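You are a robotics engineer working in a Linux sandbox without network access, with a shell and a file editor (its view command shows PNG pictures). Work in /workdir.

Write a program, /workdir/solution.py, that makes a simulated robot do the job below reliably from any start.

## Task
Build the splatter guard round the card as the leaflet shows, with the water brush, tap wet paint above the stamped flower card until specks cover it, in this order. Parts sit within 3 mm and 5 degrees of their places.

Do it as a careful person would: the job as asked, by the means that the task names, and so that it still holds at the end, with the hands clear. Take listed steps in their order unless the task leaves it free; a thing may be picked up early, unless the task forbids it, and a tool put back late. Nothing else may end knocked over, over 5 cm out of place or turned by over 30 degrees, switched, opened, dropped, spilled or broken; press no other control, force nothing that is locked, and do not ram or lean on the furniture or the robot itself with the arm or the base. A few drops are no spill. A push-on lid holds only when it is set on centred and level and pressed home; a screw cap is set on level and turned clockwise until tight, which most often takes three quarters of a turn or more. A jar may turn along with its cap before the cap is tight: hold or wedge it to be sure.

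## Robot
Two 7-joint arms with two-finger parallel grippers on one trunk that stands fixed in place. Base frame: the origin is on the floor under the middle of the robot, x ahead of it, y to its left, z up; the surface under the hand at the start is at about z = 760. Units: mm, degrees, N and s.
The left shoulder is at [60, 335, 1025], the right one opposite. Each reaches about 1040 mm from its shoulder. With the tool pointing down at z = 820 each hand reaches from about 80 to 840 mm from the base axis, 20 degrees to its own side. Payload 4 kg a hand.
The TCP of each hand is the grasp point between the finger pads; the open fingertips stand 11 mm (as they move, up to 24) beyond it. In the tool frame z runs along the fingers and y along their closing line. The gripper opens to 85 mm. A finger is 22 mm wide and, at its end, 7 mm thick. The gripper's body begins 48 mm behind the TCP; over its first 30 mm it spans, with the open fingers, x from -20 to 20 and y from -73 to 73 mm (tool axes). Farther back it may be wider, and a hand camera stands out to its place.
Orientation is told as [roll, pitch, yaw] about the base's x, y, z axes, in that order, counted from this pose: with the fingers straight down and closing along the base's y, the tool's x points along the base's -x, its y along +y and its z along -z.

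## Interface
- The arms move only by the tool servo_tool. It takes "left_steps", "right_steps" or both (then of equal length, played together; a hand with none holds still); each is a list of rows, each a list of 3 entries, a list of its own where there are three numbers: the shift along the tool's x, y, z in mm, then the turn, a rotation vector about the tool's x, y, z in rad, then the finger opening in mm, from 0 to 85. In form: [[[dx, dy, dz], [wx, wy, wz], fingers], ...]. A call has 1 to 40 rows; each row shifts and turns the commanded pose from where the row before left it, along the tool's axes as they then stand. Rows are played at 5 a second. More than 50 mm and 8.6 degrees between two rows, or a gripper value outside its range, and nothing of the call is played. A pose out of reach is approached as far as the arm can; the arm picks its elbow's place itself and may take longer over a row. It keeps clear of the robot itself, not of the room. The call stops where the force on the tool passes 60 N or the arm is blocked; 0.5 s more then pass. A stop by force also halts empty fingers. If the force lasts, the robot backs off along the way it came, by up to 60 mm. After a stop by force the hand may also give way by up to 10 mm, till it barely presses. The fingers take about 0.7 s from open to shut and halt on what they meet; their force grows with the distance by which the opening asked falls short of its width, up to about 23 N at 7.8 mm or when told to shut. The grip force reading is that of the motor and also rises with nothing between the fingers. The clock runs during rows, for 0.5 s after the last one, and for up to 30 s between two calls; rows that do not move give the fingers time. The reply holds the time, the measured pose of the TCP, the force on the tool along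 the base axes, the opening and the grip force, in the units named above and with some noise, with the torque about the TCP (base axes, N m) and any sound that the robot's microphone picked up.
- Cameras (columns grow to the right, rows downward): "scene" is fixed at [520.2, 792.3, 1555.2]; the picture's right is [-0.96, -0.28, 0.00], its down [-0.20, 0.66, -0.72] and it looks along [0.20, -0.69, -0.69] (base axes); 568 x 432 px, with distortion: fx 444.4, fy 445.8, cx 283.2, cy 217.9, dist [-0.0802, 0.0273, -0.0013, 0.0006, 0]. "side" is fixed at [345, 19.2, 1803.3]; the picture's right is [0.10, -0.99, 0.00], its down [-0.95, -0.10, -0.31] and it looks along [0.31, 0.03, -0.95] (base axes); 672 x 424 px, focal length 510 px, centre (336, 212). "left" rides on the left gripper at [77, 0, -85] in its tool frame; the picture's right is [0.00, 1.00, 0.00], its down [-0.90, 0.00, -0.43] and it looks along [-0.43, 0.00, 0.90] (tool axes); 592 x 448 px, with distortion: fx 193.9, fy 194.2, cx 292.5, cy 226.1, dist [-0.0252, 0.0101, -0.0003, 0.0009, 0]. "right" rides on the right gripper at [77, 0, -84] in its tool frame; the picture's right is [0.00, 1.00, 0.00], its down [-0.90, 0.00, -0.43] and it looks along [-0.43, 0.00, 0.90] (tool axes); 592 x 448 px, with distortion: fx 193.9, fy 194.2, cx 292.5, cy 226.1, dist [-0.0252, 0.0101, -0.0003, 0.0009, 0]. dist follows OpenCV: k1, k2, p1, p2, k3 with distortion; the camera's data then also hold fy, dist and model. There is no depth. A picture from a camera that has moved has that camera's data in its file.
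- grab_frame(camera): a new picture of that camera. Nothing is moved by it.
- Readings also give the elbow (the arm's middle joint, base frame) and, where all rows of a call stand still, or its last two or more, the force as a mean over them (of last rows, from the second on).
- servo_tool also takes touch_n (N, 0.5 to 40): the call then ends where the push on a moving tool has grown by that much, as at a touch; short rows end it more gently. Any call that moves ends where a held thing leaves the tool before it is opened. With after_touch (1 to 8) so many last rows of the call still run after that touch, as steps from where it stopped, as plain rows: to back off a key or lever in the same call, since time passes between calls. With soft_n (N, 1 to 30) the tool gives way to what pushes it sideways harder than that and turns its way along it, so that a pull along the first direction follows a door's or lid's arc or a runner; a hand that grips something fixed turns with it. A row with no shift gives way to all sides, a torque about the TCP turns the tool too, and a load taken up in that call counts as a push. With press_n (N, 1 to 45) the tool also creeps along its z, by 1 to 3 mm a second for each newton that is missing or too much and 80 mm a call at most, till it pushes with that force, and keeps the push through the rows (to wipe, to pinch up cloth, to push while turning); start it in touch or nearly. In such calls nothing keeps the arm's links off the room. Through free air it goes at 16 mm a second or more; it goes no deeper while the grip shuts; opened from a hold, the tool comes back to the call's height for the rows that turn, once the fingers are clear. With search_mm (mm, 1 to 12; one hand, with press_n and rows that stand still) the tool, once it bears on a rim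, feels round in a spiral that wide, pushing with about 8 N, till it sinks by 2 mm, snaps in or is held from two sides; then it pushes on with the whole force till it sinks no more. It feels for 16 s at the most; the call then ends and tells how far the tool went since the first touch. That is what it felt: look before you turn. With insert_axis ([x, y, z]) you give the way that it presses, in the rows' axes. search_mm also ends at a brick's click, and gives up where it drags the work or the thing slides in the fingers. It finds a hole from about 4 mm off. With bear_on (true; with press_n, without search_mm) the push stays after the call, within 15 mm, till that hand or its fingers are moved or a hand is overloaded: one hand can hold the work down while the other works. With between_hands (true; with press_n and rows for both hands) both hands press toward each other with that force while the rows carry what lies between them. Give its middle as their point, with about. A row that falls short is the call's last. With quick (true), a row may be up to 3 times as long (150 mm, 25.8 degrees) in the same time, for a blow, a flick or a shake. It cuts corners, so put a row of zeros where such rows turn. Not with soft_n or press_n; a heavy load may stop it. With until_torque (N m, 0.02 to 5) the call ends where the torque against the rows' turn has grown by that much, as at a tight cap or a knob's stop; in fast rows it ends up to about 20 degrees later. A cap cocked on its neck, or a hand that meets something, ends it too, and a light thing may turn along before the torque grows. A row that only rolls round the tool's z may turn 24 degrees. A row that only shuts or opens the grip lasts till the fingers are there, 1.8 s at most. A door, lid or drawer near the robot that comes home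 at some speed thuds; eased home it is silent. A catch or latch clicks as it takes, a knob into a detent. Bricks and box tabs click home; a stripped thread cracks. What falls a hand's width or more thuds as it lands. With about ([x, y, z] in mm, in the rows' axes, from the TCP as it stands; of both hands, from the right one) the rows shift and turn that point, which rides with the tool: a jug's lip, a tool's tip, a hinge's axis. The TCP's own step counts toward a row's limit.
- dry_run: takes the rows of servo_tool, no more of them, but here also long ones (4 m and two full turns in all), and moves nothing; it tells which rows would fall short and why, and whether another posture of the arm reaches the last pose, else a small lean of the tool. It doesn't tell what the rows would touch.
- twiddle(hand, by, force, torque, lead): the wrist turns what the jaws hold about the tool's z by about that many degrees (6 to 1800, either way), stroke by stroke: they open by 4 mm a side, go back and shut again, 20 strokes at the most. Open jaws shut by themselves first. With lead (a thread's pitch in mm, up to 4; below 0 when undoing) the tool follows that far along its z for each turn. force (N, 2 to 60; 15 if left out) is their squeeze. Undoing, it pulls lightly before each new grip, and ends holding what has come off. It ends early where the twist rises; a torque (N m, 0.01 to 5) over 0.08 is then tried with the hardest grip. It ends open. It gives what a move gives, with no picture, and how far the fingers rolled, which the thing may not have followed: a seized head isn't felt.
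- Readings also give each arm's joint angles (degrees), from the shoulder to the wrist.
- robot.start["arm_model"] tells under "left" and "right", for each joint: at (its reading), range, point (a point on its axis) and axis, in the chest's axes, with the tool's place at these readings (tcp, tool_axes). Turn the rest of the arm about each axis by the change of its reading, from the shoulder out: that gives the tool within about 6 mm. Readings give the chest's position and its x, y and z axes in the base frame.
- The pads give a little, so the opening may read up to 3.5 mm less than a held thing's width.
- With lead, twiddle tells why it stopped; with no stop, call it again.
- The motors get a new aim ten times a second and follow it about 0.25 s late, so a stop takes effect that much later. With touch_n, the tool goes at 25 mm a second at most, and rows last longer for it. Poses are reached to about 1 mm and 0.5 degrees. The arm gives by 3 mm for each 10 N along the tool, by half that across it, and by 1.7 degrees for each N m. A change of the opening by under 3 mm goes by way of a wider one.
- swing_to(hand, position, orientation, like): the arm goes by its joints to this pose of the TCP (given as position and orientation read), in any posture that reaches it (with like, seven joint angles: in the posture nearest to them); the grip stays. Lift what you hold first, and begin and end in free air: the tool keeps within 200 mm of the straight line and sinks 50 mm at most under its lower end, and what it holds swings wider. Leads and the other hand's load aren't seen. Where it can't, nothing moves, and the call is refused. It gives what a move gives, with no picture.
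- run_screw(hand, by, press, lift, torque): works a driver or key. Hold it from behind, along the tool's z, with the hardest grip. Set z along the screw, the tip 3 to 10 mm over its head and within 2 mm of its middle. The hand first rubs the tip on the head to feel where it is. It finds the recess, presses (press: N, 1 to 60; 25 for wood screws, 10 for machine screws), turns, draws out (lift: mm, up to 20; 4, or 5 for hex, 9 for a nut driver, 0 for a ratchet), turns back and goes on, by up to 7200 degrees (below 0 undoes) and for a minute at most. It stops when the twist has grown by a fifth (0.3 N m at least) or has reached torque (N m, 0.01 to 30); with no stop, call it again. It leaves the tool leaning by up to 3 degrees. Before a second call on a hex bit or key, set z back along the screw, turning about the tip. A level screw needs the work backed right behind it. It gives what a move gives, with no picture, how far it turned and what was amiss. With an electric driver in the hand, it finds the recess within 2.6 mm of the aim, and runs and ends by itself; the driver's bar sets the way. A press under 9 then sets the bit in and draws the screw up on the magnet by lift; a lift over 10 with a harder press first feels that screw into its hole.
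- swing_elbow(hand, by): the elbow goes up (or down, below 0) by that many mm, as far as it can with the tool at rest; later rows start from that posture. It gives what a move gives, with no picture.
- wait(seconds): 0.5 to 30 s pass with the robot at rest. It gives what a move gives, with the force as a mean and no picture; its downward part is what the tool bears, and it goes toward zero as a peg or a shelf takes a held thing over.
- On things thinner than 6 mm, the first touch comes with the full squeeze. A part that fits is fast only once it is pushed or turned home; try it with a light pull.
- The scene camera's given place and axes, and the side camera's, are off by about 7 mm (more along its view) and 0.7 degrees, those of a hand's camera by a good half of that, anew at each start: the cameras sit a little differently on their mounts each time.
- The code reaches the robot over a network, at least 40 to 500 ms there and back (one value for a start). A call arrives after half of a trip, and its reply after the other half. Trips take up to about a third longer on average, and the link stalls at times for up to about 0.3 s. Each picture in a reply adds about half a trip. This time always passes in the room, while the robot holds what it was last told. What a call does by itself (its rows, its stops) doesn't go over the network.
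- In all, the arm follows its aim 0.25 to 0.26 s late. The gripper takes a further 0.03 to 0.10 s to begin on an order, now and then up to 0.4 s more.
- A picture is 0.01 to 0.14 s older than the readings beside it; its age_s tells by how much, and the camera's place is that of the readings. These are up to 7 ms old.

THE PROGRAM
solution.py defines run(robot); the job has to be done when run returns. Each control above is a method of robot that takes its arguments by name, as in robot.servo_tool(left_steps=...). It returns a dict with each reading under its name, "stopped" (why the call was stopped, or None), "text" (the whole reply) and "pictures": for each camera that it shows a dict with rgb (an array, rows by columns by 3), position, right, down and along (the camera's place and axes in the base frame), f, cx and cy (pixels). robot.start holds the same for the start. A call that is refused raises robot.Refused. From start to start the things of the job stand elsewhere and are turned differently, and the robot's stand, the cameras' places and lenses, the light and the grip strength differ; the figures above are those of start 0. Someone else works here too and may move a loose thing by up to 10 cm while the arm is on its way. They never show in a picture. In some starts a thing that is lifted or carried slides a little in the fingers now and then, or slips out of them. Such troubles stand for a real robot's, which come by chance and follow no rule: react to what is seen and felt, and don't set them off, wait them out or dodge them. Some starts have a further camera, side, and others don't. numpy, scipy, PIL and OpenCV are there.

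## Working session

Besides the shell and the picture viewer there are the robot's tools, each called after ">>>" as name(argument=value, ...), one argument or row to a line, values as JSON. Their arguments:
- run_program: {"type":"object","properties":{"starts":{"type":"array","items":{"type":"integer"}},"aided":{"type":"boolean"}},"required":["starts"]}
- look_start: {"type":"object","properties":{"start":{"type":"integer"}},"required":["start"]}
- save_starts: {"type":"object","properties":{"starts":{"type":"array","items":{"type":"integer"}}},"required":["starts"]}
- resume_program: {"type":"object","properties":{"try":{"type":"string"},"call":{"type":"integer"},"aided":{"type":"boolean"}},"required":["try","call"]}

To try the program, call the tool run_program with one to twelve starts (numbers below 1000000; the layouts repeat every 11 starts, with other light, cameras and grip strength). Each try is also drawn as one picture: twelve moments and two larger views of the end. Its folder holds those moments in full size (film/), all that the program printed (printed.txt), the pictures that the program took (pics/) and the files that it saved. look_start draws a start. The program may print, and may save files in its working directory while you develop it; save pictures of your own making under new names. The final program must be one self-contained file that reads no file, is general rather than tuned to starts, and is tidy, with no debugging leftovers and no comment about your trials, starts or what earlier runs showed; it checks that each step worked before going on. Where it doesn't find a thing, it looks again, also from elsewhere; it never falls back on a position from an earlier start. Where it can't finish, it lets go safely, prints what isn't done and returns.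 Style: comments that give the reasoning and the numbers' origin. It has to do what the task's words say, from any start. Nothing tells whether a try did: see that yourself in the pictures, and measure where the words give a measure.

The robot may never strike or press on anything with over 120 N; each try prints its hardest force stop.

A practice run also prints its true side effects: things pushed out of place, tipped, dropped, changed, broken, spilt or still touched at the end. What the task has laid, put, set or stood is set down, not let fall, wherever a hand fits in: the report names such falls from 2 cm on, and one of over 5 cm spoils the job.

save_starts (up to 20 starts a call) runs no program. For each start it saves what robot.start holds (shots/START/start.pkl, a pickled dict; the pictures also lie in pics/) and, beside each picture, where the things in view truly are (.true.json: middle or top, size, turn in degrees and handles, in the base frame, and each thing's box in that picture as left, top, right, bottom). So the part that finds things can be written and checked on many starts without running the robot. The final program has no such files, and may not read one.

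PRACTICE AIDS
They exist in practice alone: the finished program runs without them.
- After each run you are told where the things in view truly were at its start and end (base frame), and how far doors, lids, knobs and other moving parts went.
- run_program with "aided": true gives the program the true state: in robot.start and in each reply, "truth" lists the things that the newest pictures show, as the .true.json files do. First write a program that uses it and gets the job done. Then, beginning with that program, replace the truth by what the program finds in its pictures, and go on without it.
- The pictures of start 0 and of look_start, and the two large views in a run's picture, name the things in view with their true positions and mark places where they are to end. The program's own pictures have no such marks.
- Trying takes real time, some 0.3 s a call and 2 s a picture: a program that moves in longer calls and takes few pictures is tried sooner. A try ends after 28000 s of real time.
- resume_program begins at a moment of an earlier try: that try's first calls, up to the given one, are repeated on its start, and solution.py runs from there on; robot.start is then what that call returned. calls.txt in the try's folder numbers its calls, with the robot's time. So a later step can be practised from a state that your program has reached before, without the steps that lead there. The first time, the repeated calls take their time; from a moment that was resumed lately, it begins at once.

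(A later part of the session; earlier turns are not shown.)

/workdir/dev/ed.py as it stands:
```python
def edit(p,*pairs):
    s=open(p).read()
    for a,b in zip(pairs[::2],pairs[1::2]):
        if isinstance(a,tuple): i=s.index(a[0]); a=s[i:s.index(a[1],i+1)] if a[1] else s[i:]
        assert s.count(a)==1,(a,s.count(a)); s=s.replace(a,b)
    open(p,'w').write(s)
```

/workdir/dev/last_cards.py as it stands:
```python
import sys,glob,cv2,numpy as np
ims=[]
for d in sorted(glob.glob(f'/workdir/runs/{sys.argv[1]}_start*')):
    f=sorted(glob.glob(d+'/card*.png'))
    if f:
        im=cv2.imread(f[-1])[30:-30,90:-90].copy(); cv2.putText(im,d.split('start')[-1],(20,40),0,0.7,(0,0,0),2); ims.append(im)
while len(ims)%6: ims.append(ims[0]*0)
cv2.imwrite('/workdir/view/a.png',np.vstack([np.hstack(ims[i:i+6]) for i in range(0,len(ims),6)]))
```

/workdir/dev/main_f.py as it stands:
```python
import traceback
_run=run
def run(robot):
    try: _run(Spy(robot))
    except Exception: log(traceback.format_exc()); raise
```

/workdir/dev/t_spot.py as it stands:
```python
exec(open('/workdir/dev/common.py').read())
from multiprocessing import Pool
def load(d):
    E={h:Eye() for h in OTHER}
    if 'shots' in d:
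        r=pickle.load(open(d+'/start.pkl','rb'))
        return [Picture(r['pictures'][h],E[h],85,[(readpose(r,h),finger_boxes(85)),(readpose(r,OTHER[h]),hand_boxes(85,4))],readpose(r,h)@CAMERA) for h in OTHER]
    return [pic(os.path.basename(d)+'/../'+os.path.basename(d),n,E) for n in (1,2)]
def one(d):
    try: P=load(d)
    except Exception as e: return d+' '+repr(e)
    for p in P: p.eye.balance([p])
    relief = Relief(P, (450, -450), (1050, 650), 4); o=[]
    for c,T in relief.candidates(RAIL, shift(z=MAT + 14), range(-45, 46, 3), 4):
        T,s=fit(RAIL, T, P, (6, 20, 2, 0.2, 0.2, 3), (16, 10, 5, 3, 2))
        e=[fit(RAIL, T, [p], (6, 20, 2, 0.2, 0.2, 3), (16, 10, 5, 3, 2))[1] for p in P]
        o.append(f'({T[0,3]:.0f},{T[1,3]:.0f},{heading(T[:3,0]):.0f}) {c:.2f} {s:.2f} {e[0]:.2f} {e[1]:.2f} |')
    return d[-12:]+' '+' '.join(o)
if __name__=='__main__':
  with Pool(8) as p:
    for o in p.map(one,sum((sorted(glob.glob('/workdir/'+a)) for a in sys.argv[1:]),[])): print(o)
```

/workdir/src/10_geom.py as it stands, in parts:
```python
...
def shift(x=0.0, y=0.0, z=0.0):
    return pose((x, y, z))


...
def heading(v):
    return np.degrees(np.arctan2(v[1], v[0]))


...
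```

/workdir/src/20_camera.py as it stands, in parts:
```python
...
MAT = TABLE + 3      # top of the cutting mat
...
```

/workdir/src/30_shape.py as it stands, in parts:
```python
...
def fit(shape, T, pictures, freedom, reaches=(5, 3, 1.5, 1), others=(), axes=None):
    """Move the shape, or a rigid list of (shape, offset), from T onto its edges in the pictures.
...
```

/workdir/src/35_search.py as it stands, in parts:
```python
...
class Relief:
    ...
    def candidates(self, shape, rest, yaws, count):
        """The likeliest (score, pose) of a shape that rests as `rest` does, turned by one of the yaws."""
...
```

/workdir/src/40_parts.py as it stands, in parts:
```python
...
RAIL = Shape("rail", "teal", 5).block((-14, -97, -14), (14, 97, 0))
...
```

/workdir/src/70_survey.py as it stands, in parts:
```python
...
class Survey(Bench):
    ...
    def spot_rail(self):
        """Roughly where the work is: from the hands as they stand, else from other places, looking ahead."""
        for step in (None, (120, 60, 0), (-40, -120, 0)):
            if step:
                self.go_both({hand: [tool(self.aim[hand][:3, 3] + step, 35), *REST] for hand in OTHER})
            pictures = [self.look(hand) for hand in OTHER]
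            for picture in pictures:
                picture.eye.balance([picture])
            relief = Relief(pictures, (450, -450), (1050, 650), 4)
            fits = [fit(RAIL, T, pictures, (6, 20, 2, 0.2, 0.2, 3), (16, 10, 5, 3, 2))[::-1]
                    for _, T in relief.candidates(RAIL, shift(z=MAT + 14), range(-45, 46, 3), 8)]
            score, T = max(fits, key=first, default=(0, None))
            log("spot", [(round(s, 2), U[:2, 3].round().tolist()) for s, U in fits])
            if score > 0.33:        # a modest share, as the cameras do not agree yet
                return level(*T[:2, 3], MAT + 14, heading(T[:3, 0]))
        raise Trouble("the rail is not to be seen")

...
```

```bash
cd /workdir; python3 - <<'E'
s=open('dev/t_spot.py').read()
a=s.index('    for c,T in relief'); b=s.index("if __name__")
s=s[:a]+'''    fits=[fit(RAIL, T, [p], (6, 20, 2, 0.2, 0.2, 3), (16, 10, 5, 3, 2))[::-1] for p in P for _,T in relief.candidates(RAIL, shift(z=MAT + 14), range(-45, 46, 3), 8)]
    fits.sort(key=first,reverse=True); f=[x for x in fits if not 50<x[1][1,3]<400]
    s,T=fits[0]
    return f"{d[-4:]} ({T[0,3]:.0f},{T[1,3]:.0f},{heading(T[:3,0]):.0f}) {s:.2f} false {f[0][0] if f else 0:.2f} |"
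'''+s[b:].replace('Pool(8)','Pool(2)').replace('print(o)','print(o,end=" ")')
open('dev/t_spot2.py','w').write(s)
E
time python3 dev/t_spot2.py 'runs/080_*' 'runs/077_*' 'runs/073_*' 'shots/*'
```

```text
t224 (821,225,0) 0.92 false 0.26 | t225 (779,232,-0) 0.98 false 0.27 | t226 (778,233,-0) 0.83 false 0.25 | t227 (828,184,0) 0.89 false 0.16 | t228 (781,283,-0) 0.83 false 0.17 | t229 (773,175,1) 0.85 false 0.17 | t230 (774,233,0) 0.79 false 0.19 | t231 (867,279,1) 0.88 false 0.15 | t232 (782,279,0) 0.95 false 0.34 | t233 (827,180,-1) 0.75 false 0.14 | t234 (783,182,-0) 0.99 false 0.18 | t235 (835,229,-0) 0.93 false 0.24 | t212 (786,176,0) 0.99 false 0.11 | t213 (830,238,0) 0.79 false 0.30 | t214 (779,230,1) 0.88 false 0.22 | t215 (775,207,0) 0.67 false 0.21 | t216 (832,180,0) 0.82 false 0.22 | t217 (778,275,0) 0.87 false 0.27 | t218 (773,175,0) 0.65 false 0.13 | t219 (780,225,-0) 0.93 false 0.31 | t220 (864,277,-0) 0.87 false 0.17 | t221 (781,292,-1) 0.91 false 0.24 | t222 (826,183,-0) 0.97 false 0.26 | t223 (782,186,-0) 0.90 false 0.25 | t200 (844,186,-0) 0.87 false 0.00 | t201 (770,153,0) 0.64 false 0.18 | t202 (827,223,0) 0.89 false 0.16 | t203 (773,231,0) 0.87 false 0.25 | t204 (779,207,-0) 0.64 false 0.20 | t205 (826,178,-0) 0.90 false 0.00 | t206 (773,257,0) 0.71 false 0.16 | t207 (771,179,-0) 0.98 false 0.12 | t208 (778,225,-0) 0.99 false 0.33 | t209 (875,280,0) 0.78 false 0.22 | t210 (773,258,0) 0.64 false 0.20 | t211 (832,185,-0) 0.79 false 0.32 | ts/0 (887,278,-0) 0.92 false 0.30 | ts/1 (782,279,0) 0.87 false 0.24 | s/10 (779,225,0) 0.89 false 0.21 | s/11 (867,277,1) 0.89 false 0.20 | s/12 (779,275,-0) 0.89 false 0.18 | s/13 (826,179,0) 0.92 false 0.15 | s/14 (781,181,-0) 0.81 false 0.19 | s/15 (827,238,-0) 0.55 false 0.15 | s/16 (778,231,-0) 0.90 false 0.22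 | s/17 (777,242,1) 0.81 false 0.16 | s/18 (837,185,-0) 0.80 false 0.13 | s/19 (778,278,1) 0.98 false 0.16 | ts/2 (830,179,0) 0.83 false 0.00 | s/20 (775,178,-0) 0.95 false 0.10 | s/21 (774,229,1) 0.87 false 0.18 | s/22 (881,283,1) 0.75 false 0.19 | s/24 (827,179,-0) 0.96 false 0.16 | ts/3 (776,174,-0) 0.81 false 0.15 | s/33 (874,283,-0) 0.87 false 0.22 | s/35 (831,179,-0) 0.89 false 0.15 | ts/4 (799,-347,5) 0.73 false 0.73 | s/44 (878,281,0) 0.91 false 0.34 | s/46 (826,177,-0) 0.99 false 0.10 | ts/5 (779,226,-0) 0.85 false 0.24 | s/55 (878,277,-0) 0.85 false 0.45 | s/57 (829,173,-4) 0.82 false 0.19 | ts/6 (787,219,-0) 0.70 false 0.19 | s/66 (892,259,0) 0.60 false 0.22 | ts/7 (823,177,0) 0.93 false 0.14 | ts/8 (784,285,-1) 0.97 false 0.28 | ts/9 (773,175,0) 0.98 false 0.34 | 
real	0m20.579s
user	0m30.290s
sys	0m2.545s
```

```bash
cd /workdir; python3 - <<'E'
exec(open('dev/ed.py').read())
edit('src/70_survey.py',
'''        for step in (None, (120, 60, 0), (-40, -120, 0)):
''','''        fits = []
        for step, proof in ((None, 0.35), ((120, 60, 0), 0.3), ((-40, -120, 0), 0.25)):
''',
'''            fits = [fit(RAIL, T, pictures, (6, 20, 2, 0.2, 0.2, 3), (16, 10, 5, 3, 2))[::-1]
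                    for''','''            fits += [fit(RAIL, T, pictures, (6, 20, 2, 0.2, 0.2, 3), (16, 10, 5, 3, 2))[::-1]
                     for''',
'''if score > 0.33:        #''','''if score > proof:       #''')
E
sh dev/mk.sh dev/main_f.py; python3 dev/lint.py | grep -v unused; python3 dev/t_spot.py 'shots/4' 'shots/55' 'shots/66' 'shots/15'
```

```text
unknown self attrs {'HEADINGS'}
kdir/shots/4 (833,210,-1) 0.08 0.30 0.65 0.30 | (833,150,-1) 0.05 0.27 0.37 0.31 | (832,143,-1) 0.05 0.25 0.35 0.30 | (833,129,-1) 0.05 0.23 0.27 0.29 |
dir/shots/55 (878,254,-0) 0.10 0.60 0.60 0.00 | (878,277,-0) 0.07 0.85 0.85 0.00 | (855,-364,21) 0.02 0.22 0.39 0.23 |
dir/shots/66 (891,260,1) 0.13 0.53 0.61 0.27 | (856,-324,17) 0.06 0.16 0.13 0.19 | (853,-321,14) 0.05 0.14 0.17 0.20 | (892,204,0) 0.04 0.37 0.34 0.27 |
dir/shots/15 (839,217,-2) 0.19 0.20 0.26 0.42 | (833,239,-1) 0.15 0.29 0.32 0.49 | (839,261,1) 0.11 0.26 0.32 0.39 | (797,-335,1) 0.04 0.09 0.15 0.10 |
```

>>> run_program(
  starts=[236,237,238,239,240,241,242,243,244,245,246],
)

```text
start 236: the program ran to its end; ended at 973 s after 449 calls; force stops 0; side effects: none; picture: runs/083_start236/film.png
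truly, at the start (base frame, mm): grooved post middle [562.0, -167.0, 810.0], turned 177.0 degrees; long guard panel middle [591.0, -35.0, 805.0], turned 0.0 degrees; grooved post middle [663.0, -213.0, 796.0], turned -179.0 degrees; long guard panel middle [591.0, -73.0, 805.0], turned 0.0 degrees; short guard panel middle [587.0, -111.0, 798.0], turned 0.0 degrees; wooden guard brace middle [551.0, -308.0, 765.0], turned 176.0 degrees; wooden tapping rod middle [587.0, -235.0, 786.0], turned -90.0 degrees; water brush middle [610.0, 66.0, 770.0], turned 90.0 degrees; stamped flower card middle [643.0, 228.0, 763.0], its own corners [[535.0, 272.0, 763.0], [536.0, 183.0, 763.0], [752.0, 185.0, 763.0], [751.0, 273.0, 763.0]], 100% lying open; water brush head middle [540.0, 66.0, 770.0], turned 90.0 degrees; small project board middle [587.0, -135.0, 773.0], turned -90.0 degrees; sponge middle [745.0, -375.0, 776.0]; cutting mat middle [701.0, 300.0, 761.0], turned -90.0 degrees; paper towel middle [775.0, -230.0, 760.0], its own corners [[721.0, -169.0, 760.0], [710.0, -279.0, 760.0], [829.0, -291.0, 760.0], [840.0, -182.0, 760.0]], 100% lying open
truly, at the end (base frame, mm): grooved post middle [776.0, 309.0, 808.0], turned -89.0 degrees; long guard panel middle [666.0, 308.0, 799.0], turned 0.0 degrees; grooved post middle [776.0, 149.0, 808.0], turned 0.0 degrees; long guard panel middle [666.0, 149.0, 799.0], turned 0.0 degrees; short guard panel middle [776.0, 229.0, 806.0], turned 90.0 degrees; wooden guard brace middle [776.0, 229.0, 842.0], turned -90.0 degrees; wooden tapping rod middle [596.0, 229.0, 823.0], turned 180.0 degrees; water brush middle [611.0, 63.0, 770.0], turned 90.0 degrees; stamped flower card middle [643.0, 228.0, 763.0], its own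 corners [[535.0, 272.0, 763.0], [536.0, 183.0, 763.0], [752.0, 185.0, 763.0], [751.0, 273.0, 763.0]], 100% lying open; water brush head middle [541.0, 62.0, 770.0], turned 90.0 degrees; water brush tuft middle [510.0, 62.0, 770.0], turned to 0.2 degrees (shut 0.0, open 65.0); cutting mat middle [701.0, 300.0, 761.0], turned -90.0 degrees; rinse jar middle [800.0, -100.0, 801.0], turned -90.0 degrees; brush cover middle [856.0, 44.0, 771.0], turned 20.0 degrees; small project board middle [587.0, -135.0, 773.0], turned -90.0 degrees; green guard rail middle [776.0, 229.0, 770.0], turned -90.0 degrees
truly, parts that move: water brush tuft turns from 0 (shut) to 65 (open) degrees: 0 at the start, 0 to 0.3 on the way, 0.2 at the end; white lamp head turns from 0 (shut) to 35 (open) degrees: -0 at the start, -0 to -0 on the way, -0 at the end
Done: finding the things.
Done: building the guard.
Done: spattering the card.
Done: the last check of the guard.

start 237: the program ran to its end; ended at 962 s after 453 calls; force stops 0; side effects: none; picture: runs/083_start237/film.png
truly, at the start (base frame, mm): grooved post middle [547.0, -291.0, 801.0], turned -94.0 degrees; long guard panel middle [588.0, -38.0, 805.0], turned -1.0 degrees; grooved post middle [567.0, -150.0, 810.0], turned -134.0 degrees; long guard panel middle [587.0, -76.0, 805.0], turned -1.0 degrees; short guard panel middle [582.0, -114.0, 798.0], turned -1.0 degrees; wooden guard brace middle [580.0, -203.0, 774.0], turned -1.0 degrees; wooden tapping rod middle [580.0, -239.0, 786.0], turned -91.0 degrees; water brush middle [610.0, 66.0, 770.0], turned 90.0 degrees; stamped flower card middle [643.0, 228.0, 763.0], its own corners [[535.0, 272.0, 763.0], [536.0, 183.0, 763.0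], [752.0, 185.0, 763.0], [751.0, 273.0, 763.0]], 100% lying open; water brush head middle [540.0, 66.0, 770.0], turned 90.0 degrees; cutting mat middle [701.0, 300.0, 761.0], turned -90.0 degrees; small project board middle [582.0, -138.0, 773.0], turned -91.0 degrees; green guard rail middle [776.0, 229.0, 770.0], turned -90.0 degrees; porcelain palette middle [620.0, 485.0, 771.0], turned -55.0 degrees; splatter guard leaflet middle [884.0, 310.0, 902.0], turned -90.0 degrees; sponge middle [745.0, -375.0, 776.0]
truly, at the end (base frame, mm): grooved post middle [775.0, 149.0, 808.0], turned 0.0 degrees; long guard panel middle [665.0, 309.0, 799.0], turned 0.0 degrees; grooved post middle [776.0, 309.0, 808.0], turned -90.0 degrees; long guard panel middle [664.0, 149.0, 799.0], turned 0.0 degrees; short guard panel middle [775.0, 229.0, 806.0], turned 90.0 degrees; wooden guard brace middle [775.0, 229.0, 842.0], turned 90.0 degrees; wooden tapping rod middle [596.0, 229.0, 823.0], turned 180.0 degrees; water brush middle [615.0, 64.0, 770.0], turned 90.0 degrees; stamped flower card middle [643.0, 228.0, 763.0], its own corners [[535.0, 272.0, 763.0], [536.0, 183.0, 763.0], [752.0, 185.0, 763.0], [751.0, 274.0, 763.0]], 100% lying open; water brush head middle [545.0, 64.0, 770.0], turned 90.0 degrees; water brush tuft middle [513.0, 64.0, 770.0], turned to 0.2 degrees (shut 0.0, open 65.0); cutting mat middle [701.0, 300.0, 761.0], turned -90.0 degrees; rinse jar middle [800.0, -100.0, 801.0], turned -90.0 degrees; brush cover middle [856.0, 44.0, 771.0], turned 20.0 degrees; small project board middle [582.0, -138.0, 773.0], turned -91.0 degrees; green guard rail middle [776.0, 229.0, 770.0], turned -90.0 degrees
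truly, parts that move: water brush tuft turns from 0 (shut) to 65 (open) degrees: 0 at the start, -0.1 to 0.3 on the way, 0.2 at the end; white lamp head turns from 0 (shut) to 35 (open) degrees: -0 at the start, -0 to -0 on the way, -0 at the end
Done: finding the things.
Done: building the guard.
Done: spattering the card.
Done: the last check of the guard.

start 238: the program ran to its end; ended at 1080 s after 589 calls; force stops 0; side effects: none; picture: runs/083_start238/film.png
truly, at the start (base frame, mm): grooved post middle [561.0, -348.0, 801.0], turned -150.0 degrees; long guard panel middle [641.0, -85.0, 805.0], turned 0.0 degrees; grooved post middle [708.0, -336.0, 801.0], turned -3.0 degrees; long guard panel middle [641.0, -123.0, 805.0], turned 0.0 degrees; short guard panel middle [637.0, -161.0, 798.0], turned 0.0 degrees; wooden guard brace middle [637.0, -250.0, 774.0], turned 0.0 degrees; wooden tapping rod middle [637.0, -286.0, 786.0], turned -90.0 degrees; water brush middle [660.0, 16.0, 770.0], turned 90.0 degrees; stamped flower card middle [693.0, 178.0, 763.0], its own corners [[585.0, 222.0, 763.0], [586.0, 133.0, 763.0], [802.0, 135.0, 763.0], [801.0, 223.0, 763.0]], 100% lying open; water brush head middle [590.0, 16.0, 770.0], turned 90.0 degrees; small project board middle [637.0, -185.0, 773.0], turned -90.0 degrees; cutting mat middle [751.0, 250.0, 761.0], turned -90.0 degrees; green guard rail middle [826.0, 179.0, 770.0], turned -90.0 degrees; porcelain palette middle [670.0, 435.0, 771.0], turned -55.0 degrees; sponge middle [795.0, -425.0, 776.0]; splatter guard leaflet middle [934.0, 260.0, 902.0], turned -90.0 degrees
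truly, at the end (base frame, mm): grooved post middle [828.0, 99.0, 808.0], turned -89.0 degrees; long guard panel middle [716.0, 258.0, 799.0], turned 1.0 degrees; grooved post middle [826.0, 259.0, 808.0], turned -179.0 degrees; long guard panel middle [718.0, 98.0, 799.0], turned 1.0 degrees; short guard panel middle [827.0, 179.0, 806.0], turned 91.0 degrees; wooden guard brace middle [827.0, 179.0, 842.0], turned 91.0 degrees; wooden tapping rod middle [648.0, 178.0, 823.0], turned -179.0 degrees; water brush middle [659.0, 14.0, 770.0], turned -90.0 degrees; stamped flower card middle [693.0, 178.0, 763.0], its own corners [[585.0, 222.0, 763.0], [586.0, 133.0, 763.0], [802.0, 135.0, 763.0], [801.0, 224.0, 763.0]], 100% lying open; water brush head middle [589.0, 14.0, 770.0], turned -90.0 degrees; water brush tuft middle [558.0, 14.0, 770.0], turned to 0.2 degrees (shut 0.0, open 65.0); cutting mat middle [751.0, 250.0, 761.0], turned -90.0 degrees; rinse jar middle [850.0, -150.0, 801.0], turned -90.0 degrees; brush cover middle [906.0, -6.0, 771.0], turned 20.0 degrees; small project board middle [637.0, -185.0, 773.0], turned -90.0 degrees; green guard rail middle [827.0, 180.0, 770.0], turned -89.0 degrees
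truly, parts that move: water brush tuft turns from 0 (shut) to 65 (open) degrees: 0 at the start, 0 to 0.3 on the way, 0.2 at the end; spare water brush tuft turns from 0 (shut) to 65 (open) degrees: 0 at the start, 0 to 0 on the way, 0 at the end; heat tool switch slides from 0 (shut) to 8 (open) mm: 0 at the start, 0 to 0 on the way, 0 at the end; white lamp head turns from 0 (shut) to 35 (open) degrees: -0 at the start, -0 to -0 on the way, -0 at the end
Done: finding the things.
Done: building the guard.
Mishap: the hands were held up: out of reach.
Mishap: the hands were held up: out of reach.
Done: spattering the card.
Done: the last check of the guard.

start 239: the program ran to its end; ended at 970 s after 470 calls; force stops 0; side effects: none; picture: runs/083_start239/film.png
truly, at the start (base frame, mm): grooved post middle [520.0, -170.0, 795.0], turned 9.0 degrees; long guard panel middle [590.0, 1.0, 805.0], turned -2.0 degrees; grooved post middle [669.0, -153.0, 810.0], turned 10.0 degrees; long guard panel middle [589.0, -37.0, 805.0], turned -2.0 degrees; short guard panel middle [583.0, -75.0, 798.0], turned -2.0 degrees; wooden guard brace middle [536.0, -299.0, 765.0], turned -6.0 degrees; wooden tapping rod middle [579.0, -199.0, 786.0], turned -92.0 degrees; water brush middle [610.0, 116.0, 770.0], turned 90.0 degrees; stamped flower card middle [643.0, 278.0, 763.0], its own corners [[535.0, 322.0, 763.0], [536.0, 233.0, 763.0], [752.0, 235.0, 763.0], [751.0, 323.0, 763.0]], 100% lying open; small project board middle [582.0, -99.0, 773.0], turned -92.0 degrees; water brush head middle [540.0, 116.0, 770.0], turned 90.0 degrees; sponge middle [745.0, -325.0, 776.0]; paper towel middle [775.0, -180.0, 760.0], its own corners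 [[721.0, -119.0, 760.0], [710.0, -229.0, 760.0], [829.0, -241.0, 760.0], [840.0, -132.0, 760.0]], 100% lying open; cutting mat middle [701.0, 350.0, 761.0], turned -90.0 degrees; green guard rail middle [776.0, 279.0, 770.0], turned -90.0 degrees; rinse jar middle [800.0, -50.0, 801.0], turned -90.0 degrees
truly, at the end (base frame, mm): grooved post middle [776.0, 199.0, 808.0], turned -91.0 degrees; long guard panel middle [665.0, 359.0, 799.0], turned 0.0 degrees; grooved post middle [776.0, 359.0, 808.0], turned 0.0 degrees; long guard panel middle [665.0, 199.0, 799.0], turned 0.0 degrees; short guard panel middle [776.0, 279.0, 806.0], turned 90.0 degrees; wooden guard brace middle [775.0, 280.0, 842.0], turned 90.0 degrees; wooden tapping rod middle [595.0, 279.0, 823.0], turned -180.0 degrees; water brush middle [610.0, 116.0, 770.0], turned -90.0 degrees; stamped flower card middle [643.0, 278.0, 763.0], its own corners [[535.0, 322.0, 763.0], [536.0, 233.0, 763.0], [752.0, 235.0, 763.0], [751.0, 324.0, 763.0]], 100% lying open; water brush head middle [540.0, 116.0, 770.0], turned -90.0 degrees; cutting mat middle [701.0, 350.0, 761.0], turned -90.0 degrees; rinse jar middle [800.0, -50.0, 801.0], turned -90.0 degrees; brush cover middle [856.0, 94.0, 771.0], turned 20.0 degrees; green guard rail middle [776.0, 279.0, 770.0], turned -90.0 degrees; small project board middle [582.0, -99.0, 773.0], turned -92.0 degrees; porcelain palette middle [620.0, 535.0, 771.0], turned -55.0 degrees
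truly, parts that move: water brush tuft turns from 0 (shut) to 65 (open) degrees: 0 at the start, -0.1 to 0.2 on the way, 0.2 at the end; heat tool switch slides from 0 (shut) to 8 (open) mm: 0 at the start, 0 to 0 on the way, 0 at the end
Done: finding the things.
Done: building the guard.
Done: spattering the card.
Done: the last check of the guard.

start 240: the program ran to its end; ended at 1017 s after 542 calls; force stops 0; side effects: none; picture: runs/083_start240/film.png
truly, at the start (base frame, mm): grooved post middle [622.0, -355.0, 801.0], turned -130.0 degrees; long guard panel middle [586.0, -103.0, 805.0], turned 0.0 degrees; grooved post middle [558.0, -364.0, 801.0], turned -77.0 degrees; long guard panel middle [586.0, -141.0, 805.0], turned 0.0 degrees; short guard panel middle [582.0, -179.0, 798.0], turned 0.0 degrees; wooden guard brace middle [583.0, -268.0, 774.0], turned 0.0 degrees; wooden tapping rod middle [583.0, -303.0, 786.0], turned -90.0 degrees; water brush middle [610.0, 16.0, 770.0], turned 90.0 degrees; stamped flower card middle [643.0, 178.0, 763.0], its own corners [[535.0, 222.0, 763.0], [536.0, 133.0, 763.0], [752.0, 135.0, 763.0], [751.0, 223.0, 763.0]], 100% lying open; water brush head middle [540.0, 16.0, 770.0], turned 90.0 degrees; small project board middle [582.0, -203.0, 773.0], turned -90.0 degrees; sponge middle [745.0, -425.0, 776.0]; cutting mat middle [701.0, 250.0, 761.0], turned -90.0 degrees; paper towel middle [775.0, -280.0, 760.0], its own corners [[721.0, -219.0, 760.0], [710.0, -329.0, 760.0], [829.0, -341.0, 760.0], [840.0, -232.0, 760.0]], 100% lying open
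truly, at the end (base frame, mm): grooved post middle [775.0, 259.0, 808.0], turned 0.0 degrees; long guard panel middle [664.0, 259.0, 799.0], turned 0.0 degrees; grooved post middle [776.0, 99.0, 808.0], turned 0.0 degrees; long guard panel middle [664.0, 99.0, 799.0], turned 0.0 degrees; short guard panel middle [775.0, 179.0, 806.0], turned 90.0 degrees; wooden guard brace middle [775.0, 179.0, 842.0], turned 90.0 degrees; wooden tapping rod middle [595.0, 177.0, 823.0], turned 0.0 degrees; water brush middle [609.0, 16.0, 770.0], turned 89.0 degrees; stamped flower card middle [643.0, 178.0, 763.0], its own corners [[535.0, 222.0, 763.0], [536.0, 133.0, 763.0], [752.0, 135.0, 763.0], [751.0, 224.0, 763.0]], 100% lying open; water brush head middle [540.0, 16.0, 770.0], turned 89.0 degrees; cutting mat middle [701.0, 250.0, 761.0], turned -90.0 degrees; rinse jar middle [800.0, -150.0, 801.0], turned -90.0 degrees; brush cover middle [856.0, -6.0, 771.0], turned 20.0 degrees; green guard rail middle [776.0, 179.0, 770.0], turned -90.0 degrees; small project board middle [582.0, -203.0, 773.0], turned -90.0 degrees; porcelain palette middle [620.0, 435.0, 771.0], turned -55.0 degrees
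truly, parts that move: water brush tuft turns from 0 (shut) to 65 (open) degrees: 0 at the start, 0 to 0.2 on the way, 0.2 at the end; black lamp head turns from 0 (shut) to 35 (open) degrees: -0 at the start, -0 to -0 on the way, -0 at the end; heat tool switch slides from 0 (shut) to 8 (open) mm: 0 at the start, 0 to 0 on the way, 0 at the end; white lamp head turns from 0 (shut) to 35 (open) degrees: -0 at the start, -0 to -0 on the way, -0 at the end
Done: finding the things.
Done: building the guard.
Done: spattering the card.
Done: the last check of the guard.

start 241: the program ran to its end; ended at 1106 s after 511 calls; force stops 0; side effects: none; picture: runs/083_start241/film.png
truly, at the start (base frame, mm): grooved post middle [500.0, -216.0, 799.0], turned -10.0 degrees; long guard panel middle [591.0, -35.0, 805.0], turned 0.0 degrees; grooved post middle [657.0, -153.0, 812.0], turned -90.0 degrees; long guard panel middle [591.0, -73.0, 805.0], turned 0.0 degrees; short guard panel middle [587.0, -111.0, 798.0], turned 0.0 degrees; wooden guard brace middle [583.0, -355.0, 765.0], turned -42.0 degrees; wooden tapping rod middle [587.0, -235.0, 786.0], turned -89.0 degrees; water brush middle [610.0, 66.0, 770.0], turned 90.0 degrees; stamped flower card middle [643.0, 228.0, 763.0], its own corners [[535.0, 272.0, 763.0], [536.0, 183.0, 763.0], [752.0, 185.0, 763.0], [751.0, 273.0, 763.0]], 100% lying open; water brush head middle [540.0, 66.0, 770.0], turned 90.0 degrees; sponge middle [745.0, -375.0, 776.0]; small project board middle [587.0, -135.0, 773.0], turned -90.0 degrees; cutting mat middle [701.0, 300.0, 761.0], turned -90.0 degrees; paper towel middle [775.0, -230.0, 760.0], its own corners [[721.0, -169.0, 760.0], [710.0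, -279.0, 760.0], [829.0, -291.0, 760.0], [840.0, -182.0, 760.0]], 100% lying open; green guard rail middle [776.0, 229.0, 770.0], turned -90.0 degrees; water jug middle [890.0, -360.0, 832.0], turned -30.0 degrees
truly, at the end (base frame, mm): grooved post middle [776.0, 149.0, 808.0], turned -1.0 degrees; long guard panel middle [666.0, 309.0, 799.0], turned 0.0 degrees; grooved post middle [777.0, 309.0, 808.0], turned 1.0 degrees; long guard panel middle [665.0, 150.0, 799.0], turned 0.0 degrees; short guard panel middle [777.0, 229.0, 806.0], turned 90.0 degrees; wooden guard brace middle [777.0, 229.0, 842.0], turned 90.0 degrees; wooden tapping rod middle [597.0, 230.0, 823.0], turned 179.0 degrees; water brush middle [611.0, 65.0, 770.0], turned -90.0 degrees; stamped flower card middle [647.0, 239.0, 763.0], its own corners [[536.0, 273.0, 763.0], [544.0, 185.0, 763.0], [759.0, 205.0, 763.0], [751.0, 293.0, 763.0]], 100% lying open; water brush head middle [541.0, 65.0, 770.0], turned -90.0 degrees; cutting mat middle [701.0, 300.0, 761.0], turned -90.0 degrees; rinse jar middle [800.0, -100.0, 801.0], turned -90.0 degrees; brush cover middle [856.0, 44.0, 771.0], turned 20.0 degrees; small project board middle [587.0, -135.0, 773.0], turned -90.0 degrees; green guard rail middle [776.0, 229.0, 770.0], turned -90.0 degrees; porcelain palette middle [620.0, 485.0, 771.0], turned -55.0 degrees
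truly, parts that move: water brush tuft turns from 0 (shut) to 65 (open) degrees: 0 at the start, 0 to 0.4 on the way, 0.2 at the end; spare water brush tuft turns from 0 (shut) to 65 (open) degrees: 0 at the start, 0 to 0 on the way, 0 at the end; white lamp head turns from 0 (shut) to 35 (open) degrees: -0 at the start, -0 to -0 on the way, -0 at the end
Done: finding the things.
Mishap: the post left the left hand.
Done: building the guard.
Mishap: the brush left the right hand.
Done: spattering the card.
Done: the last check of the guard.

start 242: the program ran to its end; ended at 1137 s after 550 calls; force stops 0; side effects: none; picture: runs/083_start242/film.png
truly, at the start (base frame, mm): grooved post middle [617.0, -103.0, 812.0], turned -90.0 degrees; long guard panel middle [691.0, 15.0, 805.0], turned 0.0 degrees; grooved post middle [618.0, -248.0, 801.0], turned -38.0 degrees; long guard panel middle [691.0, -23.0, 805.0], turned 0.0 degrees; short guard panel middle [687.0, -61.0, 798.0], turned 0.0 degrees; wooden guard brace middle [687.0, -150.0, 774.0], turned 0.0 degrees; wooden tapping rod middle [687.0, -186.0, 786.0], turned -90.0 degrees; water brush middle [710.0, 116.0, 770.0], turned 90.0 degrees; stamped flower card middle [743.0, 278.0, 763.0], its own corners [[635.0, 322.0, 763.0], [636.0, 233.0, 763.0], [852.0, 235.0, 763.0], [851.0, 323.0, 763.0]], 100% lying open; small project board middle [687.0, -85.0, 773.0], turned -90.0 degrees; water brush head middle [640.0, 116.0, 770.0], turned 90.0 degrees
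truly, at the end (base frame, mm): grooved post middle [876.0, 359.0, 808.0], turned -3.0 degrees; long guard panel middle [766.0, 361.0, 799.0], turned 0.0 degrees; grooved post middle [876.0, 200.0, 808.0], turned 0.0 degrees; long guard panel middle [765.0, 199.0, 799.0], turned 0.0 degrees; short guard panel middle [876.0, 280.0, 806.0], turned 90.0 degrees; wooden guard brace middle [876.0, 280.0, 842.0], turned -90.0 degrees; wooden tapping rod middle [696.0, 280.0, 823.0], turned 180.0 degrees; water brush middle [711.0, 116.0, 770.0], turned 90.0 degrees; stamped flower card middle [743.0, 278.0, 763.0], its own corners [[635.0, 322.0, 763.0], [636.0, 233.0, 763.0], [852.0, 235.0, 763.0], [851.0, 324.0, 763.0]], 100% lying open; water brush head middle [641.0, 116.0, 770.0], turned 90.0 degrees; water brush tuft middle [610.0, 116.0, 770.0], turned to 0.0 degrees (shut 0.0, open 65.0); cutting mat middle [801.0, 350.0, 761.0], turned -90.0 degrees; rinse jar middle [900.0, -50.0, 801.0], turned -90.0 degrees; brush cover middle [956.0, 94.0, 771.0], turned 20.0 degrees; small project board middle [687.0, -85.0, 773.0], turned -90.0 degrees; green guard rail middle [876.0, 279.0, 770.0], turned -90.0 degrees
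truly, parts that move: water brush tuft turns from 0 (shut) to 65 (open) degrees: 0 at the start, -0.1 to 0.3 on the way, 0 at the end; heat tool switch slides from 0 (shut) to 8 (open) mm: 0 at the start, 0 to 0 on the way, 0 at the end; black lamp head turns from 0 (shut) to 35 (open) degrees: -0 at the start, -0 to -0 on the way, -0 at the end
Done: finding the things.
Mishap: the brace is not where it was.
Mishap: no hand can get at the brace.
Done: building the guard.
Mishap: the hands were held up: out of reach.
Mishap: the hands were held up: out of reach.
Done: spattering the card.
Done: the last check of the guard.

start 243: the program ran to its end; ended at 785 s after 426 calls; force stops 0; side effects: none; picture: runs/083_start243/film.png
truly, at the start (base frame, mm): grooved post middle [741.0, -101.0, 774.0], turned -85.0 degrees; long guard panel middle [596.0, 8.0, 805.0], turned 0.0 degrees; grooved post middle [607.0, -244.0, 801.0], turned 145.0 degrees; long guard panel middle [595.0, -30.0, 805.0], turned 0.0 degrees; short guard panel middle [591.0, -68.0, 798.0], turned 0.0 degrees; wooden guard brace middle [591.0, -157.0, 774.0], turned 0.0 degrees; wooden tapping rod middle [591.0, -193.0, 786.0], turned -90.0 degrees; water brush middle [610.0, 116.0, 770.0], turned 90.0 degrees; stamped flower card middle [643.0, 279.0, 763.0], its own corners [[535.0, 322.0, 763.0], [536.0, 233.0, 763.0], [752.0, 235.0, 763.0], [751.0, 324.0, 763.0]], 100% lying open; water brush head middle [540.0, 116.0, 770.0], turned 90.0 degrees; small project board middle [591.0, -92.0, 773.0], turned -90.0 degrees; cutting mat middle [701.0, 350.0, 761.0], turned -90.0 degrees; sponge middle [745.0, -325.0, 776.0]; green guard rail middle [776.0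, 279.0, 770.0], turned -90.0 degrees; paper towel middle [775.0, -180.0, 760.0], its own corners [[721.0, -119.0, 760.0], [710.0, -228.0, 760.0], [829.0, -241.0, 760.0], [840.0, -132.0, 760.0]], 100% lying open; splatter guard leaflet middle [884.0, 360.0, 902.0], turned -90.0 degrees
truly, at the end (base frame, mm): grooved post middle [776.0, 359.0, 808.0], turned -91.0 degrees; long guard panel middle [665.0, 360.0, 799.0], turned 0.0 degrees; grooved post middle [774.0, 199.0, 808.0], turned 180.0 degrees; long guard panel middle [663.0, 199.0, 799.0], turned 0.0 degrees; short guard panel middle [775.0, 279.0, 806.0], turned 89.0 degrees; wooden guard brace middle [775.0, 279.0, 842.0], turned 89.0 degrees; wooden tapping rod middle [595.0, 281.0, 823.0], turned 179.0 degrees; water brush middle [610.0, 115.0, 770.0], turned 90.0 degrees; stamped flower card middle [643.0, 279.0, 763.0], its own corners [[535.0, 322.0, 763.0], [536.0, 233.0, 763.0], [752.0, 235.0, 763.0], [751.0, 324.0, 763.0]], 100% lying open; water brush head middle [541.0, 115.0, 770.0], turned 90.0 degrees; water brush tuft middle [509.0, 115.0, 770.0], turned to 0.2 degrees (shut 0.0, open 65.0); cutting mat middle [701.0, 350.0, 761.0], turned -90.0 degrees; rinse jar middle [800.0, -50.0, 801.0], turned -90.0 degrees; brush cover middle [856.0, 94.0, 771.0], turned 20.0 degrees; small project board middle [591.0, -92.0, 773.0], turned -90.0 degrees; green guard rail middle [775.0, 279.0, 770.0], turned -91.0 degrees
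truly, parts that move: water brush tuft turns from 0 (shut) to 65 (open) degrees: 0 at the start, 0 to 0.2 on the way, 0.2 at the end
Done: finding the things.
Done: building the guard.
Done: spattering the card.
Done: the last check of the guard.

start 244: the program ran to its end; ended at 1449 s after 614 calls; force stops 0; side effects: none; picture: runs/083_start244/film.png
truly, at the start (base frame, mm): grooved post middle [470.0, -250.0, 778.0], turned 117.0 degrees; long guard panel middle [625.0, -93.0, 805.0], turned -1.0 degrees; grooved post middle [603.0, -244.0, 783.0], turned -79.0 degrees; long guard panel middle [625.0, -131.0, 805.0], turned -1.0 degrees; short guard panel middle [620.0, -169.0, 798.0], turned -1.0 degrees; wooden guard brace middle [618.0, -405.0, 765.0], turned 169.0 degrees; wooden tapping rod middle [619.0, -293.0, 786.0], turned -91.0 degrees; water brush middle [660.0, 16.0, 770.0], turned 90.0 degrees; stamped flower card middle [693.0, 178.0, 763.0], its own corners [[585.0, 222.0, 763.0], [586.0, 133.0, 763.0], [802.0, 135.0, 763.0], [801.0, 223.0, 763.0]], 100% lying open; water brush head middle [590.0, 16.0, 770.0], turned 90.0 degrees; small project board middle [620.0, -193.0, 773.0], turned -91.0 degrees; cutting mat middle [751.0, 250.0, 761.0], turned -90.0 degrees
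truly, at the end (base frame, mm): grooved post middle [826.0, 259.0, 808.0], turned 179.0 degrees; long guard panel middle [714.0, 260.0, 799.0], turned 0.0 degrees; grooved post middle [827.0, 99.0, 808.0], turned 0.0 degrees; long guard panel middle [716.0, 99.0, 799.0], turned 0.0 degrees; short guard panel middle [826.0, 179.0, 806.0], turned 90.0 degrees; wooden guard brace middle [827.0, 179.0, 842.0], turned -90.0 degrees; wooden tapping rod middle [646.0, 178.0, 823.0], turned -180.0 degrees; water brush middle [661.0, 15.0, 770.0], turned -90.0 degrees; stamped flower card middle [693.0, 179.0, 763.0], its own corners [[585.0, 223.0, 763.0], [586.0, 134.0, 763.0], [802.0, 135.0, 763.0], [801.0, 223.0, 763.0]], 100% lying open; water brush head middle [591.0, 15.0, 770.0], turned -90.0 degrees; water brush tuft middle [560.0, 15.0, 770.0], turned to 0.2 degrees (shut 0.0, open 65.0); cutting mat middle [751.0, 250.0, 761.0], turned -90.0 degrees; rinse jar middle [850.0, -150.0, 801.0], turned -90.0 degrees; brush cover middle [906.0, -6.0, 771.0], turned 20.0 degrees; green guard rail middle [826.0, 179.0, 770.0], turned -90.0 degrees; small project board middle [620.0, -194.0, 773.0], turned -91.0 degrees
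truly, parts that move: water brush tuft turns from 0 (shut) to 65 (open) degrees: 0 at the start, 0 to 0.3 on the way, 0.2 at the end; white lamp head turns from 0 (shut) to 35 (open) degrees: -0 at the start, -0 to -0 on the way, -0 at the end
Done: finding the things.
Mishap: the post left the right hand.
Mishap: the post left the left hand.
Mishap: no hand can get at the post.
Mishap: no hand can get at the post.
Mishap: no hand can get at the post.
Mishap: no hand can get at the post.
Mishap: the post left the left hand.
Done: building the guard.
Done: spattering the card.
Done: the last check of the guard.

start 245: the program ran to its end; ended at 1048 s after 478 calls; force stops 0; side effects: none; picture: runs/083_start245/film.png
truly, at the start (base frame, mm): grooved post middle [653.0, -344.0, 801.0], turned 88.0 degrees; long guard panel middle [591.0, -85.0, 805.0], turned 0.0 degrees; grooved post middle [608.0, -352.0, 801.0], turned -80.0 degrees; long guard panel middle [591.0, -123.0, 805.0], turned 0.0 degrees; short guard panel middle [587.0, -161.0, 798.0], turned 0.0 degrees; wooden guard brace middle [587.0, -250.0, 774.0], turned 0.0 degrees; wooden tapping rod middle [587.0, -286.0, 786.0], turned -90.0 degrees; water brush middle [610.0, 16.0, 770.0], turned 90.0 degrees; stamped flower card middle [643.0, 179.0, 763.0], its own corners [[535.0, 222.0, 763.0], [536.0, 133.0, 763.0], [752.0, 135.0, 763.0], [751.0, 224.0, 763.0]], 100% lying open; small project board middle [587.0, -185.0, 773.0], turned -90.0 degrees; sponge middle [745.0, -425.0, 776.0]; water brush head middle [540.0, 16.0, 770.0], turned 90.0 degrees; paper towel middle [775.0, -280.0, 760.0], its own corners [[721.0, -219.0, 760.0], [710.0, -328.0, 760.0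], [829.0, -341.0, 760.0], [840.0, -232.0, 760.0]], 100% lying open; water jug middle [890.0, -410.0, 832.0], turned -30.0 degrees; rinse jar middle [800.0, -150.0, 801.0], turned -90.0 degrees
truly, at the end (base frame, mm): grooved post middle [775.0, 259.0, 808.0], turned -90.0 degrees; long guard panel middle [664.0, 259.0, 799.0], turned 0.0 degrees; grooved post middle [776.0, 99.0, 808.0], turned 0.0 degrees; long guard panel middle [665.0, 99.0, 799.0], turned 0.0 degrees; short guard panel middle [775.0, 180.0, 806.0], turned 90.0 degrees; wooden guard brace middle [775.0, 179.0, 842.0], turned 90.0 degrees; wooden tapping rod middle [596.0, 178.0, 823.0], turned -180.0 degrees; water brush middle [609.0, 14.0, 770.0], turned 90.0 degrees; stamped flower card middle [643.0, 179.0, 763.0], its own corners [[535.0, 222.0, 763.0], [536.0, 133.0, 763.0], [752.0, 135.0, 763.0], [751.0, 224.0, 763.0]], 100% lying open; water brush head middle [540.0, 14.0, 770.0], turned 90.0 degrees; water brush tuft middle [508.0, 14.0, 770.0], turned to 0.2 degrees (shut 0.0, open 65.0); cutting mat middle [701.0, 250.0, 761.0], turned -90.0 degrees; rinse jar middle [800.0, -150.0, 801.0], turned -90.0 degrees; brush cover middle [856.0, -6.0, 771.0], turned 20.0 degrees; small project board middle [587.0, -185.0, 773.0], turned -90.0 degrees; green guard rail middle [776.0, 179.0, 770.0], turned -90.0 degrees
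truly, parts that move: water brush tuft turns from 0 (shut) to 65 (open) degrees: 0 at the start, -0.1 to 0.2 on the way, 0.2 at the end; spare water brush tuft turns from 0 (shut) to 65 (open) degrees: 0 at the start, 0 to 0 on the way, 0 at the end; black lamp head turns from 0 (shut) to 35 (open) degrees: -0 at the start, -0 to -0 on the way, -0 at the end; white lamp head turns from 0 (shut) to 35 (open) degrees: -0 at the start, -0 to -0 on the way, -0 at the end
Done: finding the things.
Done: building the guard.
Done: spattering the card.
Done: the last check of the guard.

start 246: the program ran to its end; ended at 885 s after 453 calls; force stops 0; side effects: none; picture: runs/083_start246/film.png
truly, at the start (base frame, mm): grooved post middle [552.0, -289.0, 801.0], turned -176.0 degrees; long guard panel middle [627.0, -41.0, 805.0], turned 0.0 degrees; grooved post middle [628.0, -324.0, 801.0], turned 136.0 degrees; long guard panel middle [627.0, -79.0, 805.0], turned 0.0 degrees; short guard panel middle [623.0, -117.0, 798.0], turned 0.0 degrees; wooden guard brace middle [622.0, -206.0, 774.0], turned 0.0 degrees; wooden tapping rod middle [622.0, -241.0, 786.0], turned -90.0 degrees; water brush middle [660.0, 66.0, 770.0], turned 90.0 degrees; stamped flower card middle [693.0, 228.0, 763.0], its own corners [[585.0, 272.0, 763.0], [586.0, 183.0, 763.0], [802.0, 185.0, 763.0], [801.0, 273.0, 763.0]], 100% lying open; water brush head middle [590.0, 66.0, 770.0], turned 90.0 degrees; small project board middle [623.0, -141.0, 773.0], turned -90.0 degrees; sponge middle [795.0, -375.0, 776.0]; paper towel middle [825.0, -230.0, 760.0], its own corners [[771.0, -169.0, 760.0], [760.0, -279.0, 760.0], [879.0, -291.0, 760.0], [890.0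, -182.0, 760.0]], 100% lying open
truly, at the end (base frame, mm): grooved post middle [826.0, 309.0, 808.0], turned -90.0 degrees; long guard panel middle [715.0, 308.0, 799.0], turned 0.0 degrees; grooved post middle [826.0, 149.0, 808.0], turned -180.0 degrees; long guard panel middle [715.0, 148.0, 799.0], turned 0.0 degrees; short guard panel middle [826.0, 229.0, 806.0], turned 90.0 degrees; wooden guard brace middle [825.0, 229.0, 842.0], turned 90.0 degrees; wooden tapping rod middle [646.0, 228.0, 823.0], turned -180.0 degrees; water brush middle [664.0, 64.0, 770.0], turned 90.0 degrees; stamped flower card middle [693.0, 228.0, 763.0], its own corners [[585.0, 272.0, 763.0], [586.0, 183.0, 763.0], [802.0, 185.0, 763.0], [801.0, 274.0, 763.0]], 100% lying open; water brush head middle [594.0, 65.0, 770.0], turned 90.0 degrees; water brush tuft middle [563.0, 65.0, 770.0], turned to -0.1 degrees (shut 0.0, open 65.0); cutting mat middle [751.0, 300.0, 761.0], turned -90.0 degrees; rinse jar middle [850.0, -100.0, 801.0], turned -90.0 degrees; brush cover middle [906.0, 44.0, 771.0], turned 20.0 degrees; green guard rail middle [826.0, 229.0, 770.0], turned -90.0 degrees; small project board middle [623.0, -141.0, 773.0], turned -90.0 degrees
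truly, parts that move: water brush tuft turns from 0 (shut) to 65 (open) degrees: 0 at the start, -0.2 to 0.2 on the way, -0.1 at the end
Done: finding the things.
Done: building the guard.
Done: spattering the card.
Done: the last check of the guard.
```

```bash
cd /workdir; python3 dev/last_cards.py 083; for d in runs/083_*; do echo $d $(grep '^  off ' $d/log.txt | tail -7 | awk '{print $(NF-1)}') "|" $(grep '^  off .*False' $d/log.txt) "| loads" $(grep -c '===== load' $d/log.txt); done; for s in 238 242; do grep -B5 -A3 'MISHAP the hands' runs/083_start$s/log.txt | cut -c1-330; echo; done
```

```text
runs/083_start236 0.76 0.36 0.23 1.31 0.22 0.35 1.46 | off bar 2.42 False | loads 5
runs/083_start237 0.54 0.63 0.55 1.37 0.67 0.82 1.5 | | loads 7
runs/083_start238 0.43 0.29 0.33 1.3 1.4 0.46 1.3 | | loads 9
runs/083_start239 0.82 0.29 0.42 0.53 0.66 0.93 0.19 | | loads 7
runs/083_start240 0.95 0.67 0.39 1.54 1.85 0.95 1.06 | | loads 9
runs/083_start241 0.83 0.52 0.37 1.42 0.52 0.58 0.81 | | loads 7
runs/083_start242 0.6 0.51 0.49 1.18 1.29 0.53 0.41 | | loads 7
runs/083_start243 0.59 0.43 0.49 0.96 0.78 0.9 1.56 | | loads 5
runs/083_start244 0.28 0.67 0.21 1.44 1.75 0.83 0.62 | | loads 6
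runs/083_start245 0.48 0.27 0.57 1.25 1.44 0.85 0.94 | | loads 7
runs/083_start246 0.53 0.47 0.5 1.53 0.61 0.6 1.15 | | loads 6
#486 t871.0  L15 [700.4, 287.1, 926.1] F[0.2, 0.3, 0.2] w13.4 q[-47, 65, -39, 93, -72, 46, 130] e1207 R15 [754.4, 210.7, 914.2] F[-0.4, 0.0, -0.1] w85.3 q[8, 86, -75, 75, -17, -41, -14] e1064 {'quick': 1.0}  
#487 pic right 
  after 5.6 
  tap pose (-40, 125) 130
#488 t873.5  L9 [575.2, 401.8, 919.2] F[-0.1, -0.3, 0.4] w13.4 q[-65, 61, -34, 102, -61, 58, 132] e1232 R9 [629.3, 348.0, 899.8] F[-0.5, 0.0, -0.4] w85.3 q[28, 88, -76, 71, -17, -57, -17] e1047   
MISHAP the hands were held up: out of reach
#489 t875.5  R7 [586.6, 312.8, 915.7] F[-0.2, -0.6, 0.1] w85.3   
#490 t880.1  R20 [447.5, -483.1, 1000.0] F[0.0, 0.3, 0.3] w85.3 q[-70, 64, -115, 102, -115, -99, 79] e1212   
#491 t890.4 swing_to R0 [447.6, -483.0, 999.6] F[0.0, -0.7, 1.3] w85.3 {'position': [447.5, -483.1, 1000.0], 'orientation': [-8.5, 4.7, 119.6], 'like': [-25.0, 11.0, 0.0, 103.0, 0.0, 56.0, 0.0]}  
--
#516 t937.9  L15 [700.4, 282.7, 926.9] F[0.7, -0.3, 0.4] w13.2 q[-48, 66, -43, 93, -70, 43, 129] e1199 R15 [755.9, 209.1, 919.3] F[0.7, 0.5, 0.9] w85.0 q[15, 71, -47, 75, -14, -35, -47] e1168 {'quick': 1.0}  
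#517 pic right 
  after 6.2 
  tap pose (-40, 125) 130
#518 t940.6  L10 [574.7, 403.9, 921.7] F[0.2, 0.4, 0.1] w13.2 q[-67, 62, -37, 102, -58, 56, 130] e1227 R10 [624.9, 346.0, 896.8] F[0.1, 0.5, 0.1] w85.0 q[35, 73, -46, 72, -26, -49, -43] e1150   
MISHAP the hands were held up: out of reach
#519 t942.6  R7 [584.5, 313.4, 912.3] F[-0.6, -0.1, -0.7] w85.0   
#520 t948.5  R19 [453.1, -480.1, 1005.3] F[0.3, 1.1, -0.1] w85.0 q[5, 12, 35, 103, -14, 58, -25] e1435   
plan brush 0.0 [('[-23.3   0.   -3.4] rpy[180.  -89.7   0. ]', 29)]

#325 t683.5  L15 [676.3, 381.7, 946.5] F[-0.2, -0.1, -0.5] w13.0 q[-56, 64, -40, 86, -58, 55, 118] e1210 R15 [737.8, 308.8, 930.0] F[0.1, 0.8, -0.4] w85.3 q[22, 86, -77, 60, -23, -42, -8] e1059 {'quick': 1.0}  
#326 pic right 
  after 6.3 
  tap pose (-40, 125) 130
#327 t686.0  L8 [631.8, 512.0, 914.5] F[-0.8, 0.0, -0.2] w13.0 q[-64, 70, -34, 74, -49, 71, 114] e1175 R8 [673.5, 447.0, 899.5] F[-0.7, -0.2, 0.6] w85.3 q[45, 91, -76, 32, -27, -38, -5] e1023   
MISHAP the hands were held up: out of reach
#328 t688.9  R7 [633.2, 415.5, 915.6] F[0.0, 0.1, 0.5] w85.3   
#329 t694.0  R22 [447.5, -480.3, 1002.4] F[0.3, 0.8, 0.9] w85.3 q[-69, 65, -116, 102, -115, -100, 78] e1211   
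#330 t705.7 swing_to R0 [447.6, -479.8, 1002.3] F[0.5, 0.1, 0.4] w85.3 {'position': [447.5, -480.3, 1002.4], 'orientation': [-8.7, 4.7, 119.7], 'like': [-25.0, 11.0, 0.0, 103.0, 0.0, 56.0, 0.0]}  
--
#472 t971.7  L15 [711.8, 380.7, 937.4] F[-0.1, 0.4, 0.4] w13.3 q[-53, 68, -42, 80, -54, 54, 114] e1185 R15 [766.6, 309.5, 926.1] F[-0.3, 0.8, -0.5] w85.3 q[28, 77, -48, 53, -30, -29, -30] e1126 {'quick': 1.0}  
#473 pic right 
  after 5.7 
  tap pose (-40, 125) 130
#474 t974.5  L9 [623.7, 514.8, 921.1] F[-0.6, -0.4, 0.4] w13.3 q[-65, 70, -35, 74, -47, 71, 113] e1174 R9 [676.5, 447.9, 899.1] F[-0.2, 0.6, -0.5] w85.3 q[48, 85, -47, 30, -45, -32, -16] e1062   
MISHAP the hands were held up: out of reach
#475 t976.6  R7 [637.7, 413.4, 916.0] F[-0.7, -0.6, -0.1] w85.3   
#476 t981.9  R22 [450.1, -480.6, 1000.3] F[0.0, -0.6, 0.4] w85.3 q[-77, 47, -97, 102, -130, -78, 93] e1318   
#477 t990.8 swing_to R0 [449.8, -480.5, 1000.4] F[0.4, 0.0, -0.4] w85.3 {'position': [450.1, -480.6, 1000.3], 'orientation': [-9.0, 4.5, 119.9], 'like': [-25.0, 11.0, 0.0, 103.0, 0.0, 56.0, 0.0]}  
```

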